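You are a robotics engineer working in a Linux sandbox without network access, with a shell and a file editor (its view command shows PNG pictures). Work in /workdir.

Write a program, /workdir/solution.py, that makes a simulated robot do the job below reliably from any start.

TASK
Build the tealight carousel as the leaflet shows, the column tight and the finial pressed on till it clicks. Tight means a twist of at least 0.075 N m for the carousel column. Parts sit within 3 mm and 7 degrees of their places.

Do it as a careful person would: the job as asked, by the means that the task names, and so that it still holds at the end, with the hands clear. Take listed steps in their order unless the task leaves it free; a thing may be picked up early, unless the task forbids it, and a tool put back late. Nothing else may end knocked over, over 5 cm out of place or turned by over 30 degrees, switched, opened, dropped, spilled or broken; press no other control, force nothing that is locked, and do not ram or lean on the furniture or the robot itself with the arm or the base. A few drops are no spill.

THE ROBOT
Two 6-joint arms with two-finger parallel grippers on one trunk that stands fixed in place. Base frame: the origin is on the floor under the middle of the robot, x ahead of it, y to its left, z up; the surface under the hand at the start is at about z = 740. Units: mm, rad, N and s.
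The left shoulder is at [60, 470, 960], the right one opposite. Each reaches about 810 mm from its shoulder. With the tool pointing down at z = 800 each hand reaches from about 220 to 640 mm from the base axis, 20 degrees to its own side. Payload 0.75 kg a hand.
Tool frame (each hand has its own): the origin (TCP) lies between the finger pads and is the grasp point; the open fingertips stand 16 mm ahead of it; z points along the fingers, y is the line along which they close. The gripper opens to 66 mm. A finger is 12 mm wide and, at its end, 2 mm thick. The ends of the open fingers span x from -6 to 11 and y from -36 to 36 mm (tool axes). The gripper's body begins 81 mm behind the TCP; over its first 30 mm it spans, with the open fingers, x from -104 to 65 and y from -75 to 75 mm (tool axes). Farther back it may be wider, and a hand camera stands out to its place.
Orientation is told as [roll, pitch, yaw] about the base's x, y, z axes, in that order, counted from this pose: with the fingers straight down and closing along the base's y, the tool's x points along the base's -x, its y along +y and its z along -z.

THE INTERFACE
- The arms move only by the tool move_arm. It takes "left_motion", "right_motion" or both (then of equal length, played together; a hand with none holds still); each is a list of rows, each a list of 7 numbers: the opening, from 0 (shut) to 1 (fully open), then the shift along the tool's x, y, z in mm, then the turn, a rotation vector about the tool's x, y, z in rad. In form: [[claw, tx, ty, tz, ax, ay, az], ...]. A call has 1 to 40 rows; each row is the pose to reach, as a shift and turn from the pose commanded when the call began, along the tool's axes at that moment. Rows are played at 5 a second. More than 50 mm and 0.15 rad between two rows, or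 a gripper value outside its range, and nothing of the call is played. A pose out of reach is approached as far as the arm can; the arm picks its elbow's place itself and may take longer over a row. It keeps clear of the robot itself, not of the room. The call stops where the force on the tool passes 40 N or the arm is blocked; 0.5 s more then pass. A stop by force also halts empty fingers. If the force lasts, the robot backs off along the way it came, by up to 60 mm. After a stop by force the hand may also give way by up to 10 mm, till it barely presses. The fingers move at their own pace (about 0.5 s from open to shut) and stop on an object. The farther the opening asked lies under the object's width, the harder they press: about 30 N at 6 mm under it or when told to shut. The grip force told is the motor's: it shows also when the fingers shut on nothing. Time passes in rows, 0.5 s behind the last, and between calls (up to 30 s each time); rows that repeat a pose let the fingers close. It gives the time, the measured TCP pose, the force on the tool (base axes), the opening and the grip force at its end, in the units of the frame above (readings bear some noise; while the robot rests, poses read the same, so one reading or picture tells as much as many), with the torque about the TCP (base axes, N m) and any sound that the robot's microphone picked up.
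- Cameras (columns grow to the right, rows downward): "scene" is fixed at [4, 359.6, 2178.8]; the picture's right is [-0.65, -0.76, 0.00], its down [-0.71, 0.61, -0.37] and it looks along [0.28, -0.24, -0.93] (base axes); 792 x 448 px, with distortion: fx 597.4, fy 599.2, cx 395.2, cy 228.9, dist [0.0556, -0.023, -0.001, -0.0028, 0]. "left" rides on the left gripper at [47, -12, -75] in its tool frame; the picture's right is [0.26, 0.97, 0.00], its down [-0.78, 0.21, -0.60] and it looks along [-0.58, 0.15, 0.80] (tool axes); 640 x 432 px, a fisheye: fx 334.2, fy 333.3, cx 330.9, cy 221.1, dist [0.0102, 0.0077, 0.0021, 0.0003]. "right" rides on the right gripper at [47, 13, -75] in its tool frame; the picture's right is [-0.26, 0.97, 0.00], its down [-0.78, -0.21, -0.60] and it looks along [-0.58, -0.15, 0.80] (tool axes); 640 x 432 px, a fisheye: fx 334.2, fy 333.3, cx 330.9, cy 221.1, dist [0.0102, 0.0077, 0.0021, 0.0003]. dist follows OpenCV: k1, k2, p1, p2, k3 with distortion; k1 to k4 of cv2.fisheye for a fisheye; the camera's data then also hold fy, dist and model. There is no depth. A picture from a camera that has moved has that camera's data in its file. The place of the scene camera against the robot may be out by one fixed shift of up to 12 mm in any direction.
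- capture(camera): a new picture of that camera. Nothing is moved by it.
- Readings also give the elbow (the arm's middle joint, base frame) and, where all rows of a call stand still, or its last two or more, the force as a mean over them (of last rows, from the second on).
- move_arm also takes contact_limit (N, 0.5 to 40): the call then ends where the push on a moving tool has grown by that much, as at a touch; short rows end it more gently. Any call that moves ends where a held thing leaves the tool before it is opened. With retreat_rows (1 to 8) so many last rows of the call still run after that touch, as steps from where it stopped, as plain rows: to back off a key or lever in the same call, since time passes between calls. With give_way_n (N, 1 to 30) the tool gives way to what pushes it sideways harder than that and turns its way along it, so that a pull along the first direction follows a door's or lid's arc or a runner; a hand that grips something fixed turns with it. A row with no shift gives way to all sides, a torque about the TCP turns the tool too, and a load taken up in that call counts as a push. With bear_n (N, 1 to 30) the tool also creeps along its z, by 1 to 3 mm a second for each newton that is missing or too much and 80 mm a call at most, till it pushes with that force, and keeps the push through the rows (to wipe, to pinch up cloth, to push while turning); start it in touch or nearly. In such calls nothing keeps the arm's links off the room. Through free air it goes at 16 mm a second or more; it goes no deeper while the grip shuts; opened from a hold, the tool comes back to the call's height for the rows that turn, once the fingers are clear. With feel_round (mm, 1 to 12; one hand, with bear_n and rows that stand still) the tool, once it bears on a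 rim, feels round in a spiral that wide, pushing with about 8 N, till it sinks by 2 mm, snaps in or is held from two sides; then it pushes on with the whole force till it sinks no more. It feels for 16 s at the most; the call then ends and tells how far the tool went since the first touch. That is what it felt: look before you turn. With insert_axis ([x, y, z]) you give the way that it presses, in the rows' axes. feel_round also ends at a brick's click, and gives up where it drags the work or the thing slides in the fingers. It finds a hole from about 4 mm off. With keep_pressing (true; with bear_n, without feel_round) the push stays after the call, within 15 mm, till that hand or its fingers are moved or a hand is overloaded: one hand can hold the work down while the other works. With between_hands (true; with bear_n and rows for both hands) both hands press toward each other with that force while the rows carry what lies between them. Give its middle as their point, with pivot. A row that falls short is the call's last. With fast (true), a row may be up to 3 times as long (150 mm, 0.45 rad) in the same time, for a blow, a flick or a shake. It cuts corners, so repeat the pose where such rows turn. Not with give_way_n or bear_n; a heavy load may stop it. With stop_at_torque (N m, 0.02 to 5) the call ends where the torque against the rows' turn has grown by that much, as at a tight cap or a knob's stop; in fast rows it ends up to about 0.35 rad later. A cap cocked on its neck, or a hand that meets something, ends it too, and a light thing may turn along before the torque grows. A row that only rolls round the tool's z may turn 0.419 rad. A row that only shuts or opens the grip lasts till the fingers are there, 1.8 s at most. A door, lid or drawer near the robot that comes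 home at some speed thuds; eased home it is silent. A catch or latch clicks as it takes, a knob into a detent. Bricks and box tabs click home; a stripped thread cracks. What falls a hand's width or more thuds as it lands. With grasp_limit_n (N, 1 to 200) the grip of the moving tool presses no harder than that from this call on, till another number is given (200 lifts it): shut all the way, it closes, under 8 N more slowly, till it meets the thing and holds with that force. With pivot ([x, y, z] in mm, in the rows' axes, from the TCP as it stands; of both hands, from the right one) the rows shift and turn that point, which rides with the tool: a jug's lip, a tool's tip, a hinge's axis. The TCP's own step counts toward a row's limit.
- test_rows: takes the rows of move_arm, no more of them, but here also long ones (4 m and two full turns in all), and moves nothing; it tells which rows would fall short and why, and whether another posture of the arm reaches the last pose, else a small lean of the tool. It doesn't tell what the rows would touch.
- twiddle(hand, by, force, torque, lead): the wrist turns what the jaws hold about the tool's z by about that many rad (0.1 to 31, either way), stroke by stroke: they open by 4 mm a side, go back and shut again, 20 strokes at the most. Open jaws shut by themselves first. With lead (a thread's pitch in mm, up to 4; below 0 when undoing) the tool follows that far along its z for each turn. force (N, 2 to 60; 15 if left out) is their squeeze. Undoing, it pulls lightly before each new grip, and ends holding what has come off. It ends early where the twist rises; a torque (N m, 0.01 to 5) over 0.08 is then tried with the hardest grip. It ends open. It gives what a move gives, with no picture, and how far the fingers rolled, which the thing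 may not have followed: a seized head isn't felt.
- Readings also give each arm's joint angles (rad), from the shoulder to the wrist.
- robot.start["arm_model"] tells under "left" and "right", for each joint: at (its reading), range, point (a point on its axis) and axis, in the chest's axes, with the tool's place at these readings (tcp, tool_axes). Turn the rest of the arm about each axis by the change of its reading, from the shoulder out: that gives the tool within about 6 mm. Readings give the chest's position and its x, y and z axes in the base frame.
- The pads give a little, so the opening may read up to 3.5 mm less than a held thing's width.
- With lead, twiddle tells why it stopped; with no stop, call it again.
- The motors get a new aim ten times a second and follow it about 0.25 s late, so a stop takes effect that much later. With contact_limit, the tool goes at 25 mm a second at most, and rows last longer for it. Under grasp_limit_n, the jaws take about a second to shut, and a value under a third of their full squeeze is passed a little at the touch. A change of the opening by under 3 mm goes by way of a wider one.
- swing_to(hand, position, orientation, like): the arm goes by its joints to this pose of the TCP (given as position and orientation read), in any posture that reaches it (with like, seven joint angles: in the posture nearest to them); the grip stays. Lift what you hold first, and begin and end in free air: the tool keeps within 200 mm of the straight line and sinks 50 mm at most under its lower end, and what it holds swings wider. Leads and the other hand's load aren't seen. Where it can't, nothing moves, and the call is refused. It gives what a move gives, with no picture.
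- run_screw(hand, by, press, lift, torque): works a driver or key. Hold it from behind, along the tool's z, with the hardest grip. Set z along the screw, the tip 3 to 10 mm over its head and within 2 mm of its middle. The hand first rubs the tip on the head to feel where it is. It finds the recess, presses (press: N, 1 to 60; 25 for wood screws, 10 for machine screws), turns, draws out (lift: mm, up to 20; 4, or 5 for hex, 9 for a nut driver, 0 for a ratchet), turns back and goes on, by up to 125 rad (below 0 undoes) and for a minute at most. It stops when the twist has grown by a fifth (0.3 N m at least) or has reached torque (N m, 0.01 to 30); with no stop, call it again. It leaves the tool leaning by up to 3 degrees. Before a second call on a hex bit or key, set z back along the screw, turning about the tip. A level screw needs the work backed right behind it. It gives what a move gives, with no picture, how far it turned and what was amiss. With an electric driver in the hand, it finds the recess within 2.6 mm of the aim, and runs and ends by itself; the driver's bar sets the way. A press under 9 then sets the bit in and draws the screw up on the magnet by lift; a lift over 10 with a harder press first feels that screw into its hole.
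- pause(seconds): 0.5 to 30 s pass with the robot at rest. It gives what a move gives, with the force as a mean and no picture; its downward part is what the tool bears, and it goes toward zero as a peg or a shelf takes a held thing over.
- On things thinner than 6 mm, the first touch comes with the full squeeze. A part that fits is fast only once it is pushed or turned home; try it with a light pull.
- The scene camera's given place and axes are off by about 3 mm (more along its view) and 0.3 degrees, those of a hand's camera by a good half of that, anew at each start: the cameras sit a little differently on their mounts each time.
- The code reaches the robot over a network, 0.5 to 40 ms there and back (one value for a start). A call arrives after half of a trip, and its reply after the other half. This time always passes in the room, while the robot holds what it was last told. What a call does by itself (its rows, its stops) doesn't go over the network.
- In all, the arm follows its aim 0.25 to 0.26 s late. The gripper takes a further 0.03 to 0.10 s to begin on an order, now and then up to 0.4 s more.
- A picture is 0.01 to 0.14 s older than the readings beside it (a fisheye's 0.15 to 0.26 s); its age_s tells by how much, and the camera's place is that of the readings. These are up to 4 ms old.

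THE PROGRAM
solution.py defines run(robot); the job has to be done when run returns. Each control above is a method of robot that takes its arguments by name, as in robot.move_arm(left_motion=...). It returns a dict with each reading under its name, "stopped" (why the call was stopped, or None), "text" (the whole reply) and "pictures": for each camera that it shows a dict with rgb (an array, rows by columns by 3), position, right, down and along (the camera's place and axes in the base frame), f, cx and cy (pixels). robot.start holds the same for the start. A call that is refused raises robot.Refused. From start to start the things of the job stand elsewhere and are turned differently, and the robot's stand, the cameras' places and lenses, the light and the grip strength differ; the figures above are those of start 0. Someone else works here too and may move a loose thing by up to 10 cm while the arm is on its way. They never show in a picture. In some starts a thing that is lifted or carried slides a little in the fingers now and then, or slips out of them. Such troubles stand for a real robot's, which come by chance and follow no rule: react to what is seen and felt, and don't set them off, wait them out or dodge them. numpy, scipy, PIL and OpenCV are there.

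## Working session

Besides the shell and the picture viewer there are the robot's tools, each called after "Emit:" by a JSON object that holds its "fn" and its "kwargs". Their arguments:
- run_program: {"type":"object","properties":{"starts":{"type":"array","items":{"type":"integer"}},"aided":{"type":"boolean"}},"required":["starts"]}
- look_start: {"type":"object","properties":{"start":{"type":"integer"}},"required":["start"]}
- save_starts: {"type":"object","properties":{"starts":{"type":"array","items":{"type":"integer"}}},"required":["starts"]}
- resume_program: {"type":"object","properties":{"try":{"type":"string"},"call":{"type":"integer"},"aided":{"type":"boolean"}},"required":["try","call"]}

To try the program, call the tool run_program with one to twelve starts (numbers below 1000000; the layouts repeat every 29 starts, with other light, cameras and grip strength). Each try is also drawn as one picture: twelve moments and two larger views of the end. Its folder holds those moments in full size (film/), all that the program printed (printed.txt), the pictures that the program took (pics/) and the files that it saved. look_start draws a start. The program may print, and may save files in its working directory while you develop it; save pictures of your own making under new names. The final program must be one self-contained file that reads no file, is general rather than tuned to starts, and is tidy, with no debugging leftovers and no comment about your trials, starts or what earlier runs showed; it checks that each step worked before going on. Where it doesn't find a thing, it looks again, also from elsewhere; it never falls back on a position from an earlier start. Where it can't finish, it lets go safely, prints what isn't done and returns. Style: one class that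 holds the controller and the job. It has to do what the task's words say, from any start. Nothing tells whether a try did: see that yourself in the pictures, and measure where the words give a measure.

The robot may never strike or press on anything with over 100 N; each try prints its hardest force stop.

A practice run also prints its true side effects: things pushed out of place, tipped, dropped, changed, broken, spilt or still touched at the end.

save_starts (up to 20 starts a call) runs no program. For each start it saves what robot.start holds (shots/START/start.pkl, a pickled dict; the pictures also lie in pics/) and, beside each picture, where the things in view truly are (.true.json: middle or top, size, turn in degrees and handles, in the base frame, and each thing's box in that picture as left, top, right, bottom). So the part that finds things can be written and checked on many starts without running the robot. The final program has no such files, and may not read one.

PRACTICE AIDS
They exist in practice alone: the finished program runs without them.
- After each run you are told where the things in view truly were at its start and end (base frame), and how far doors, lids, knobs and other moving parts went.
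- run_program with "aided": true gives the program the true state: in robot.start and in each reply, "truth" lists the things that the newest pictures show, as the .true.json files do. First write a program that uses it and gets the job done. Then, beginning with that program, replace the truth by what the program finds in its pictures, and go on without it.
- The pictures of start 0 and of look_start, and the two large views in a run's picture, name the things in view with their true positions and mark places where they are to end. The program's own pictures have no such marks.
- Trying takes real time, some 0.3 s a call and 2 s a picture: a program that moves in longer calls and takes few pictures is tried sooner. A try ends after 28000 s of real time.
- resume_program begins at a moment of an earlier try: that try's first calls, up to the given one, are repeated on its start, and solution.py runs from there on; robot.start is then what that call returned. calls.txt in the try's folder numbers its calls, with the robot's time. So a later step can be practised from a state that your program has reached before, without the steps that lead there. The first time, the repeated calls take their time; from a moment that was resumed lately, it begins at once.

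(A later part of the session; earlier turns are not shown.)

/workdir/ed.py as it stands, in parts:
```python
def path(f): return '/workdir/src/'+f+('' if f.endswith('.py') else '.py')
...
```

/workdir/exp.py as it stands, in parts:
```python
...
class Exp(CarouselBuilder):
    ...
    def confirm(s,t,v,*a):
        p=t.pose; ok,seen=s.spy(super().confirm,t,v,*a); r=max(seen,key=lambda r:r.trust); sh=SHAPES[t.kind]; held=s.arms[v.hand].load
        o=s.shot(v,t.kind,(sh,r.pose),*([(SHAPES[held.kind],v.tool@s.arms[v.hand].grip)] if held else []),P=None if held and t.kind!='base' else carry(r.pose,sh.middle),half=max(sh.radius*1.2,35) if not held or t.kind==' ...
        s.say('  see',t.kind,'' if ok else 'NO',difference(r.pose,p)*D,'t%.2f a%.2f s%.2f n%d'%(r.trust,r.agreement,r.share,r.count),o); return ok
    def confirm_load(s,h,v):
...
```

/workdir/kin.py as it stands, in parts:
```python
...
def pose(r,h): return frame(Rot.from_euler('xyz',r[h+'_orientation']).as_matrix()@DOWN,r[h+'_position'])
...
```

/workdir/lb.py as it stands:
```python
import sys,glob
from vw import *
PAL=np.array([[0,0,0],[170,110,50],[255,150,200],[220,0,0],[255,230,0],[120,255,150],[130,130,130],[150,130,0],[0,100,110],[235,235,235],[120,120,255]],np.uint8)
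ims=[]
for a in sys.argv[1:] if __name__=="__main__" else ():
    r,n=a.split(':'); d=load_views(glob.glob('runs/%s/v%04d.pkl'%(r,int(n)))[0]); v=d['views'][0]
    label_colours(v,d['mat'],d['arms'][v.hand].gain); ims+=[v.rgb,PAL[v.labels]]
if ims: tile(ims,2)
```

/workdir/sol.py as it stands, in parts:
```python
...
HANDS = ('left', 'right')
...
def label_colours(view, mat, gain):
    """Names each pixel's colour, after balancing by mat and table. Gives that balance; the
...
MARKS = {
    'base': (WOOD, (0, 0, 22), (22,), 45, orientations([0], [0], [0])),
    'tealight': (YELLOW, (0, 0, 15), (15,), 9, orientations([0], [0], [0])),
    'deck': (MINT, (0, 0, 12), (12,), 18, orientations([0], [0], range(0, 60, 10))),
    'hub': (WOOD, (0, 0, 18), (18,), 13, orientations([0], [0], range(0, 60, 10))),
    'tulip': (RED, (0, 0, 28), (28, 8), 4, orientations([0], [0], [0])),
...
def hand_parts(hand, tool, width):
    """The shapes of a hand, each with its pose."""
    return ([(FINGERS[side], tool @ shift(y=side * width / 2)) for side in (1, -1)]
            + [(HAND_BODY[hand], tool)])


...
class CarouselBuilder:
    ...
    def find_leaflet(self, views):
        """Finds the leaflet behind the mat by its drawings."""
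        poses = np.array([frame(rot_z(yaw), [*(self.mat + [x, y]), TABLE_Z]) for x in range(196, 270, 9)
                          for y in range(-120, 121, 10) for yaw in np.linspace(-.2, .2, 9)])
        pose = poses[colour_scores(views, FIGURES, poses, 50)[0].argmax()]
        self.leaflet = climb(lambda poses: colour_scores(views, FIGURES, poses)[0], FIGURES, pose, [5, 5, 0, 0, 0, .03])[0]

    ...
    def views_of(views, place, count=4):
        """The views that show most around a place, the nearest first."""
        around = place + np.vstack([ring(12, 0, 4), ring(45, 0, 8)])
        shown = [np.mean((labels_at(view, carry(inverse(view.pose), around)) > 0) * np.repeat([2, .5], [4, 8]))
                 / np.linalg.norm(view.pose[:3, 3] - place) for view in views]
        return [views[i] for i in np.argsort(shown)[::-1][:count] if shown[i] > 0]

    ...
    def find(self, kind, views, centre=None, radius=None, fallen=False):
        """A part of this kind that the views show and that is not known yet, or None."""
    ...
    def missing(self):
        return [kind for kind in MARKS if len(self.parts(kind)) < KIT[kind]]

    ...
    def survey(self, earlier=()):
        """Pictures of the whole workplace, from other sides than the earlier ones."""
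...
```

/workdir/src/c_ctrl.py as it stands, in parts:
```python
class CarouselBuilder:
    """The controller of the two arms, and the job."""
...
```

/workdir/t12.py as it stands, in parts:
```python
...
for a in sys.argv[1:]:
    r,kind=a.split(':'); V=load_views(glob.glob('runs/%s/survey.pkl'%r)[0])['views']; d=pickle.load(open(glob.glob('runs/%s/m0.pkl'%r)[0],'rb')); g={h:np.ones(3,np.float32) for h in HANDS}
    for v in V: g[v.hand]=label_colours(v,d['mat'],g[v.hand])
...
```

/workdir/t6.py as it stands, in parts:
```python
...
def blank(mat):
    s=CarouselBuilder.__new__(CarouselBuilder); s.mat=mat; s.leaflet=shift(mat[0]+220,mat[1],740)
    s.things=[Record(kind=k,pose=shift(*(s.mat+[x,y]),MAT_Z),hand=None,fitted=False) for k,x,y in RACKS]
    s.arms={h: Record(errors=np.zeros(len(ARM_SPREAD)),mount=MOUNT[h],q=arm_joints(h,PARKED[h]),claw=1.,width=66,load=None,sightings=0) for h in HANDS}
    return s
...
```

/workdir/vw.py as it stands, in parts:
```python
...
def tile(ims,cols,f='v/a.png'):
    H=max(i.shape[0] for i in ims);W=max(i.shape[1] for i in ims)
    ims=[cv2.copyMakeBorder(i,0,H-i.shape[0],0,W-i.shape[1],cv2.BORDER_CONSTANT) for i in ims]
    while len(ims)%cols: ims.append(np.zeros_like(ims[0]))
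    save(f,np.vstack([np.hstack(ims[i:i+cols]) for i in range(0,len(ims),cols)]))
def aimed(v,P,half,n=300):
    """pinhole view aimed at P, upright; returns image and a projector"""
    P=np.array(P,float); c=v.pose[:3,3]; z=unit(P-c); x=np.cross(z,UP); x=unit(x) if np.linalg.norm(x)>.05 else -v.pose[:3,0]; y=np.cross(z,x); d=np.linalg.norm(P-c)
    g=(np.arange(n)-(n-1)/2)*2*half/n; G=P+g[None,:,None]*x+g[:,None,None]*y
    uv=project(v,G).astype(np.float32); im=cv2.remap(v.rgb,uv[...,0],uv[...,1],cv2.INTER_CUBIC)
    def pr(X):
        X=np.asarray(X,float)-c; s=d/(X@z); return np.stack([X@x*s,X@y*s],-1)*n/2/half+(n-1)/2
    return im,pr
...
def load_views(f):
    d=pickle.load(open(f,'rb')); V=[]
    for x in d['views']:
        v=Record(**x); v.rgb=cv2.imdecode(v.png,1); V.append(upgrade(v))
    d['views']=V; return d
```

View /workdir/v/a.png

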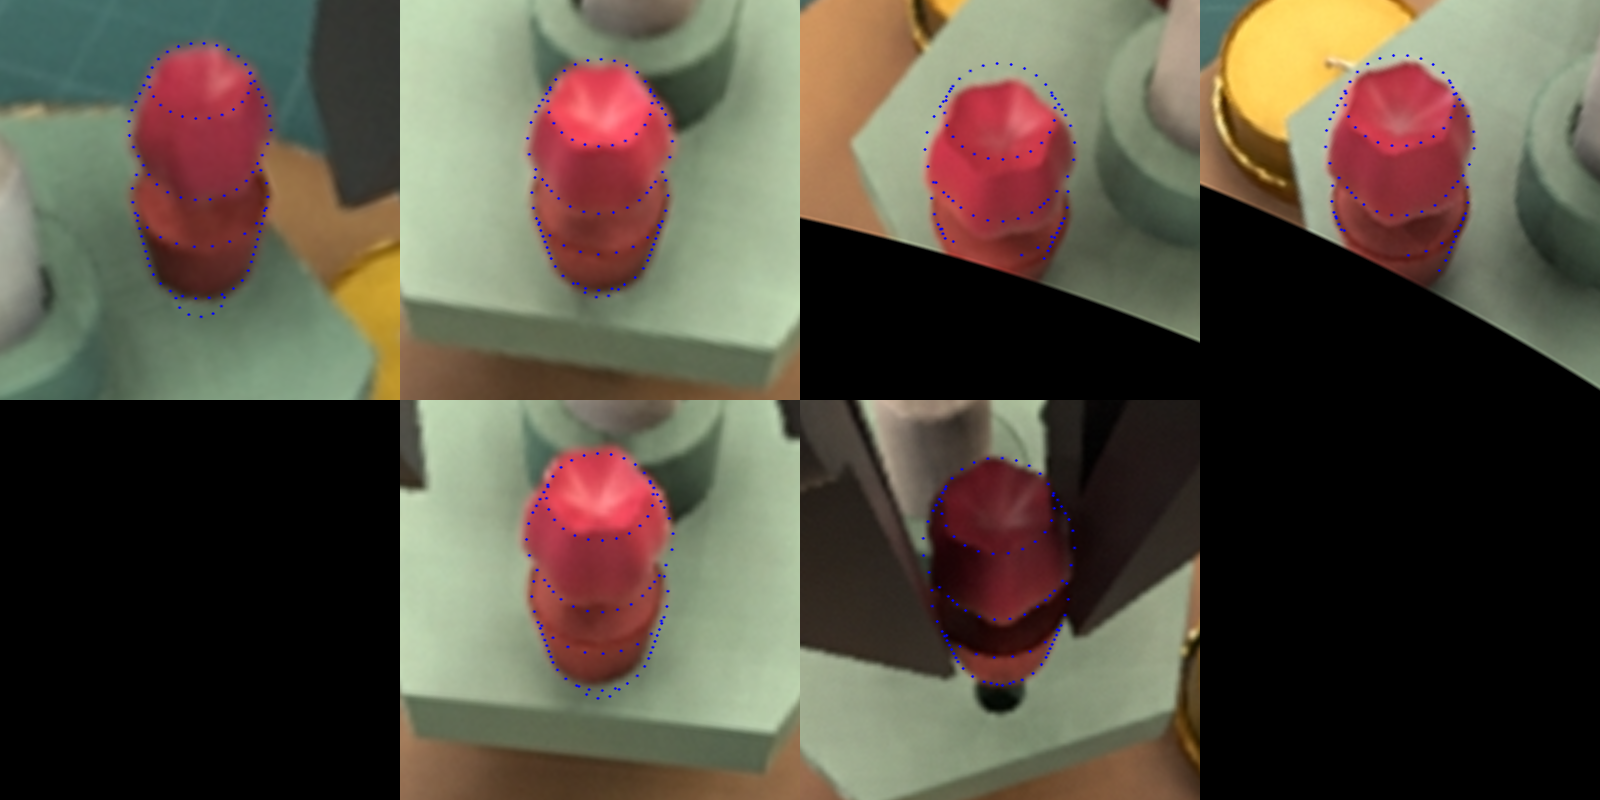

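View /workdir/v/b.png

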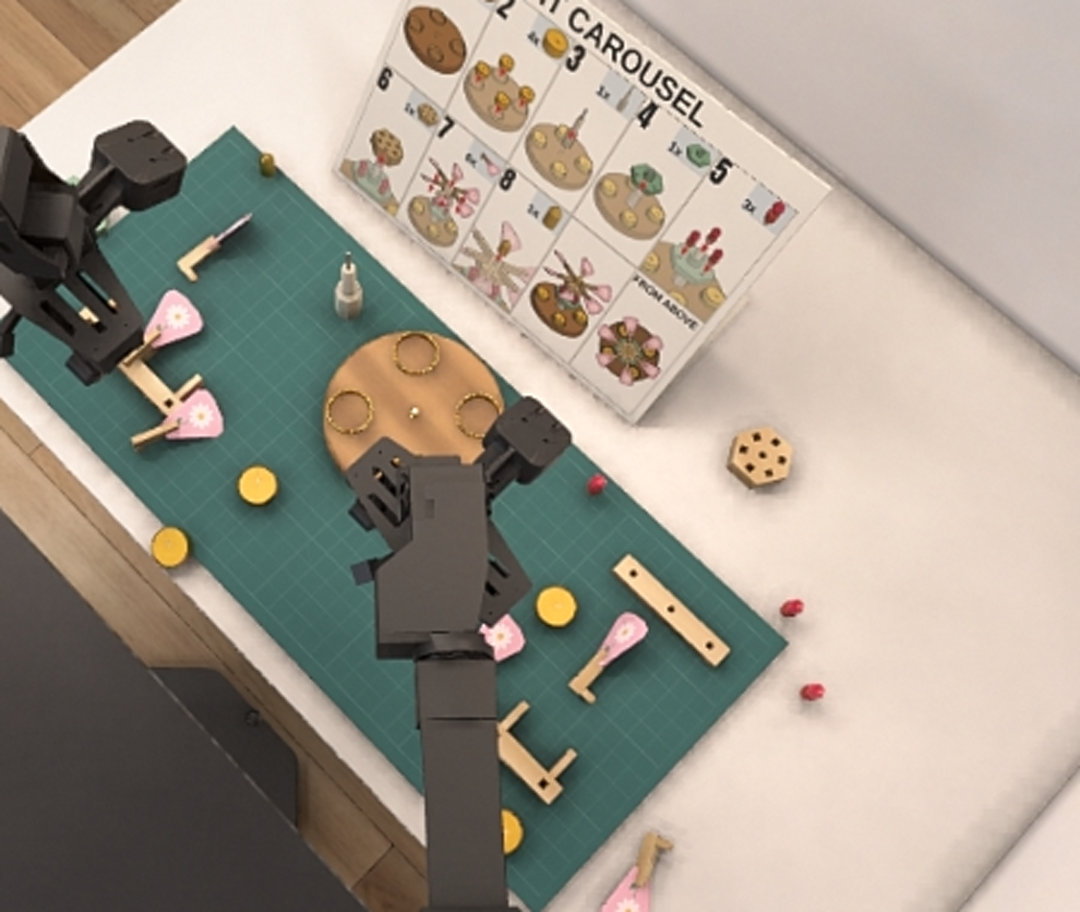

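```bash
cd /workdir; cat t7.py; cat > /tmp/d1.py <<'EOF'
import sys; sys.path.insert(0,'/workdir')
from t6 import *
import sol
f=sys.argv[1]; kind=sys.argv[2]
d=load_views(glob.glob('runs/%s/survey.pkl'%f)[0]); V=d['views']; s=blank(d['mat']); g={h:np.ones(3,np.float32) for h in HANDS}
for v in V: g[v.hand]=label_colours(v,s.mat,g[v.hand]); v.screens=hand_parts(v.hand,v.tool,v.width)[:2]
s.find_leaflet(V)
for k in MARKS:
    if k==kind: break
    while k in s.missing():
        r=s.find(k,V)
        if not r: break
        s.things.append(r)
j=sol.judge
def spy(*a,**k):
    r=j(*a,**k); print('   j',a[1][:3,3],r.pose[:3,3],Rotation.from_matrix(r.pose[:3,:3]).as_euler('xyz',True).round(),'t%.2f a%.2f s%.2f'%(r.trust,r.agreement,r.share)); return r
sol.judge=spy
i=s.identify
def idn(kind,place,*a):
    r=i(kind,place,*a); print(place,'->',r and (r.pose[:3,3],round(r.trust,2),round(r.agreement,2))); return r
s.identify=idn
while kind in s.missing():
    r=s.find(kind,V); print('FOUND',r and r.pose[:3,3])
    if not r: break
    s.things.append(r)
EOF
python /tmp/d1.py 032_start2 deck | head -20;  python /tmp/d1.py 032_start1 vane | tail -60
```

```text
from t6 import *
for k in map(int,sys.argv[1:]):
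    mat,things,L=pickle.load(open('v/stock%d.pkl'%k,'rb')); s=blank(mat); s.things=things; s.leaflet=L; b=s.parts('base')[0]; t0=time.time()
    g,bl=s.base_goal(b); out=['%d mat %s base %s %s'%(k,mat.round(),g.round(),[t.kind for t in bl])]
    for j,t in enumerate(bl): t.pose=shift(mat[0]+80,-60*j,748)
    b.pose[:2,3]=g; b.fitted=True
    for kind in list(KIT)[1:]:
        line=kind[:2]; n=m=0
        while s.parts(kind,False) and s.parts(SEATS[kind].host) and n<16:
            n+=1
            try: p=s.plan_pick(kind,16+8*m)
            except Trouble: line+=' NONE(%s)'%[(t.pose[:3,3].round(),round(np.degrees(np.arctan2(t.pose[2,1],t.pose[2,2])))) for t in s.parts(kind,False)]; break
            t=p.thing; u=p.use; roll=np.degrees(np.arctan2(t.pose[2,1],t.pose[2,2]))
            if u.goals is None:
                c,goal=s.best_setting(p.hand,inverse(p.grasp.pose),p.grasp.width,s.free_seats(kind),SEATS[kind].over,s.obstacles([t])); t.fitted=True; m=0
                if kind=='hub': goal=frame(np.eye(3),goal[:3,3])
            else:
                c,goal=s.best_setting(p.hand,inverse(p.grasp.pose),p.grasp.width,u.goals,10,s.obstacles([t]),u.later); fall=carry(goal,SHAPES[kind].corners)[:,2].min()-748; m+=1; r=np.degrees(np.arctan2(goal[2,1],goal[2,2])); rest=RESTS[kind][0 if -50<r<10 else 1 if r<0 else 2][0]; goal=frame(rot_z(np.arctan2(goal[1,0],goal[0,0])),[*carry(goal,[41*(kind=="vane"),0,0])[:2],748])@rest
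            if kind=='vane' or p.cost>8 or u.goals is not None: line+=' %s%.0f'%(p.hand[0].upper(),p.cost)+('@%.0f'%roll if kind=='vane' else '')+('' if u.goals is None else '>w%.0ff%.0f'%(p.grasp.width,fall))
            t.pose=goal
        if len(line)>2: out.append(line)
    print(' | '.join(out),'%.0fs'%(time.time()-t0),flush=True)
   j [633.42 397.3  747.42] [635.71 398.17 745.75] [ -0. -17.  21.] t0.45 a0.33 s0.63
   j [632.04 396.86 748.  ] [631.92 397.24 748.  ] [-0.  0. 22.] t0.45 a0.28 s0.72
[627.71 382.99 760.  ] -> (array([631.92, 397.24, 748.  ]), np.float64(0.45), np.float64(0.28))
FOUND None
   j [ 452.02 -389.03  762.78] [ 449.5  -390.7   764.33] [ -86.    4. -168.] t0.42 a0.39 s0.45
   j [ 454.88 -403.09  757.07] [ 452.89 -402.75  759.75] [  95.    3. -166.] t0.47 a0.46 s0.48
   j [ 455.04 -398.81  744.97] [ 455.04 -398.78  746.18] [ -34.    5. -167.] t0.50 a0.46 s0.55
[ 397.19 -395.    762.  ] -> (array([ 455.98, -405.7 ,  756.19]), np.float64(0.49), np.float64(0.44))
   j [431.34 177.15 753.  ] [432.49 177.25 752.54] [ -87.  -13. -117.] t0.50 a0.65 s0.39
   j [443.22 172.74 754.44] [443.85 171.74 753.13] [  93.  -13. -116.] t0.41 a0.59 s0.29
   j [441.83 168.74 759.18] [443.85 171.76 753.34] [  93.  -13. -116.] t0.41 a0.59 s0.29
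   j [429.43 169.84 790.16] [431.43 168.81 787.2 ] [ -82.   18. -122.] t0.12 a0.22 s0.06
   j [444.3  171.4  753.25] [443.87 171.7  753.03] [  93.  -13. -116.] t0.41 a0.59 s0.29
[409.19 109.   762.  ] -> (array([432.49, 177.25, 752.54]), np.float64(0.5), np.float64(0.65))
   j [628.29 240.39 754.75] [626.17 240.18 754.48] [-154.  -20.  159.] t0.00 a0.21 s0.00
   j [635.2  243.22 751.68] [635.44 242.59 750.89] [ 33.  -9. 169.] t0.00 a0.20 s0.00
   j [526.87 224.46 770.55] [528.34 224.24 768.57] [19.  2. 32.] t0.00 a0.19 s0.00
   j [633.83 242.53 747.4 ] [633.   242.53 745.73] [101. -24. 177.] t0.00 a0.22 s0.00
   j [620.27 236.34 743.32] [616.97 237.39 743.15] [ 26. -22. 159.] t0.00 a0.22 s0.00
[569.19 261.   753.  ] -> (array([626.17, 240.18, 754.48]), np.float64(0.0), np.float64(0.21))
   j [ 791.71 -197.08  759.09] [ 793.36 -198.26  758.79] [118.   1. -74.] t0.00 a0.31 s0.00
   j [ 747.21 -244.64  773.33] [ 746.43 -244.04  773.27] [-29.  28. -10.] t0.00 a0.38 s0.00
   j [ 757.82 -252.69  790.85] [ 755.52 -251.35  789.83] [134.  29.  -8.] t0.00 a0.21 s0.00
   j [ 748.08 -242.8   786.9 ] [ 746.38 -239.89  790.11] [157.  29.  -1.] t0.00 a0.41 s0.00
   j [ 749.92 -260.26  781.85] [ 749.12 -257.74  781.78] [-50.  27. -11.] t0.00 a0.19 s0.00
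[ 805.19 -263.    754.  ] -> (array([ 755.52, -251.35,  789.83]), np.float64(0.0), np.float64(0.21))
   j [ 774.62 -273.34  744.43] [ 777.26 -270.46  744.  ] [ 90. -15. -33.] t0.00 a0.18 s0.00
   j [ 778.96 -273.39  746.24] [ 779.78 -274.1   748.24] [103.  -7. -33.] t0.00 a0.13 s0.00
   j [ 769.69 -274.07  744.01] [ 773.08 -272.76  744.74] [-97. -25. -45.] t0.00 a0.20 s0.00
   j [ 770.39 -277.92  773.18] [ 771.8  -279.39  776.48] [-27.  30. -22.] t0.00 a0.14 s0.00
   j [ 769.99 -281.48  743.99] [ 769.7  -281.63  744.33] [-91. -16. -35.] t0.00 a0.14 s0.00
[ 829.19 -311.    754.  ] -> (array([ 777.26, -270.46,  744.  ]), np.float64(0.0), np.float64(0.18))
FOUND [432.49 177.25 752.54]
   j [ 453.66 -408.02  754.12] [ 455.98 -405.7   756.19] [ 148.    4. -166.] t0.49 a0.44 s0.55
   j [ 453.68 -402.64  755.18] [ 450.7  -402.47  755.13] [-176.  -10. -173.] t0.38 a0.41 s0.36
   j [ 452.02 -389.03  762.78] [ 449.5  -390.7   764.33] [ -86.    4. -168.] t0.42 a0.39 s0.45
   j [ 454.88 -403.09  757.07] [ 452.89 -402.75  759.75] [  95.    3. -166.] t0.47 a0.46 s0.48
   j [ 455.04 -398.81  744.97] [ 455.04 -398.78  746.18] [ -34.    5. -167.] t0.50 a0.46 s0.55
[ 397.19 -395.    762.  ] -> (array([ 455.98, -405.7 ,  756.19]), np.float64(0.49), np.float64(0.44))
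   j [628.29 240.39 754.75] [626.17 240.18 754.48] [-154.  -20.  159.] t0.00 a0.21 s0.00
   j [635.2  243.22 751.68] [635.44 242.59 750.89] [ 33.  -9. 169.] t0.00 a0.20 s0.00
   j [526.87 224.46 770.55] [528.34 224.24 768.57] [19.  2. 32.] t0.00 a0.19 s0.00
   j [633.83 242.53 747.4 ] [633.   242.53 745.73] [101. -24. 177.] t0.00 a0.22 s0.00
   j [620.27 236.34 743.32] [616.97 237.39 743.15] [ 26. -22. 159.] t0.00 a0.22 s0.00
[569.19 261.   753.  ] -> (array([626.17, 240.18, 754.48]), np.float64(0.0), np.float64(0.21))
   j [ 791.71 -197.08  759.09] [ 793.36 -198.26  758.79] [118.   1. -74.] t0.00 a0.31 s0.00
   j [ 747.21 -244.64  773.33] [ 746.43 -244.04  773.27] [-29.  28. -10.] t0.00 a0.38 s0.00
   j [ 757.82 -252.69  790.85] [ 755.52 -251.35  789.83] [134.  29.  -8.] t0.00 a0.21 s0.00
   j [ 748.08 -242.8   786.9 ] [ 746.38 -239.89  790.11] [157.  29.  -1.] t0.00 a0.41 s0.00
   j [ 749.92 -260.26  781.85] [ 749.12 -257.74  781.78] [-50.  27. -11.] t0.00 a0.19 s0.00
[ 805.19 -263.    754.  ] -> (array([ 755.52, -251.35,  789.83]), np.float64(0.0), np.float64(0.21))
   j [415.86  94.3  785.43] [415.06  96.21 786.45] [-119.    5.   94.] t0.00 a0.16 s0.00
   j [415.57  92.9  757.28] [415.52  94.52 757.96] [-118.  -13.   94.] t0.00 a0.15 s0.00
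   j [405.54  93.9  756.63] [408.01  94.79 756.29] [64. -7. 97.] t0.00 a0.14 s0.00
   j [348.29 207.38 756.26] [349.29 209.14 755.59] [-110.   -8.  -60.] t0.00 a0.09 s0.00
   j [403.81  95.14 751.9 ] [404.48  97.95 753.32] [ 63. -11.  95.] t0.00 a0.17 s0.00
[397.19 153.   753.  ] -> (array([415.52,  94.52, 757.96]), np.float64(0.0), np.float64(0.15))
   j [ 774.62 -273.34  744.43] [ 777.26 -270.46  744.  ] [ 90. -15. -33.] t0.00 a0.18 s0.00
   j [ 778.96 -273.39  746.24] [ 779.78 -274.1   748.24] [103.  -7. -33.] t0.00 a0.13 s0.00
   j [ 769.69 -274.07  744.01] [ 773.08 -272.76  744.74] [-97. -25. -45.] t0.00 a0.20 s0.00
   j [ 770.39 -277.92  773.18] [ 771.8  -279.39  776.48] [-27.  30. -22.] t0.00 a0.14 s0.00
   j [ 769.99 -281.48  743.99] [ 769.7  -281.63  744.33] [-91. -16. -35.] t0.00 a0.14 s0.00
[ 829.19 -311.    754.  ] -> (array([ 777.26, -270.46,  744.  ]), np.float64(0.0), np.float64(0.18))
FOUND [ 455.98 -405.7   756.19]
```

```bash
cd /workdir; cat t11.py; python - <<'EOF'
from t6 import *
from lb import PAL
d=load_views('runs/032_start1/survey.pkl'); V=d['views']; g={h:np.ones(3,np.float32) for h in HANDS}
for v in V: g[v.hand]=label_colours(v,d['mat'],g[v.hand]); v.gain=g[v.hand]
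ims=[]
for P in ([414,-408,751],[416,141,762],[571,235,762]):
    W=CarouselBuilder.views_of(V,np.array(P,float),4)
    for v in W: ims.append(aimed(v,P,70,220)[0]); w=Record(**vars(v)); w.rgb=PAL[v.labels]; ims.append(aimed(w,P,70,220)[0]); print(v.hand,v.gain,v.on_grid)
tile(ims,8)
EOF
```

```text
from t6 import *
from lb import PAL
# run start kind x y z : crops + labels of the best views
ims=[]
for a in sys.argv[1:]:
    k,x,y,z,half=a.split(','); f=sorted(glob.glob('runs/*_start%s/survey.pkl'%k))[-1]
    d=load_views(f); V=d['views']; s=blank(d['mat']); g={h:np.ones(3,np.float32) for h in HANDS}
    for v in V: g[v.hand]=label_colours(v,s.mat,g[v.hand])
    off=np.array([454 if s.mat[0]<479 else 504,np.round(s.mat[1]/50)*50])-s.mat
    P=np.array([float(x),float(y),float(z)])-[*off,0]; W=s.views_of(V,P,4); row=[]
    for v in W:
        row.append(aimed(v,P,float(half),200)[0]); row.append(aimed(Record(**{**vars(v),'rgb':PAL[v.labels]}),P,float(half),200)[0])
    ims+=row+[0*row[0]]*(8-len(row))
tile(ims,8)
right [0.98 1.05 1.13] True
right [0.94 1.01 1.08] True
left [1.12 1.13 1.19] True
left [1.05 1.06 1.12] True
left [1.12 1.13 1.19] True
left [1.05 1.06 1.12] True
left [0.94 0.93 0.97] False
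right [0.94 1.   1.08] True
left [0.94 0.93 0.97] False
left [1.05 1.06 1.12] True
left [1.05 1.07 1.13] True
left [1.16 1.16 1.2 ] True
```

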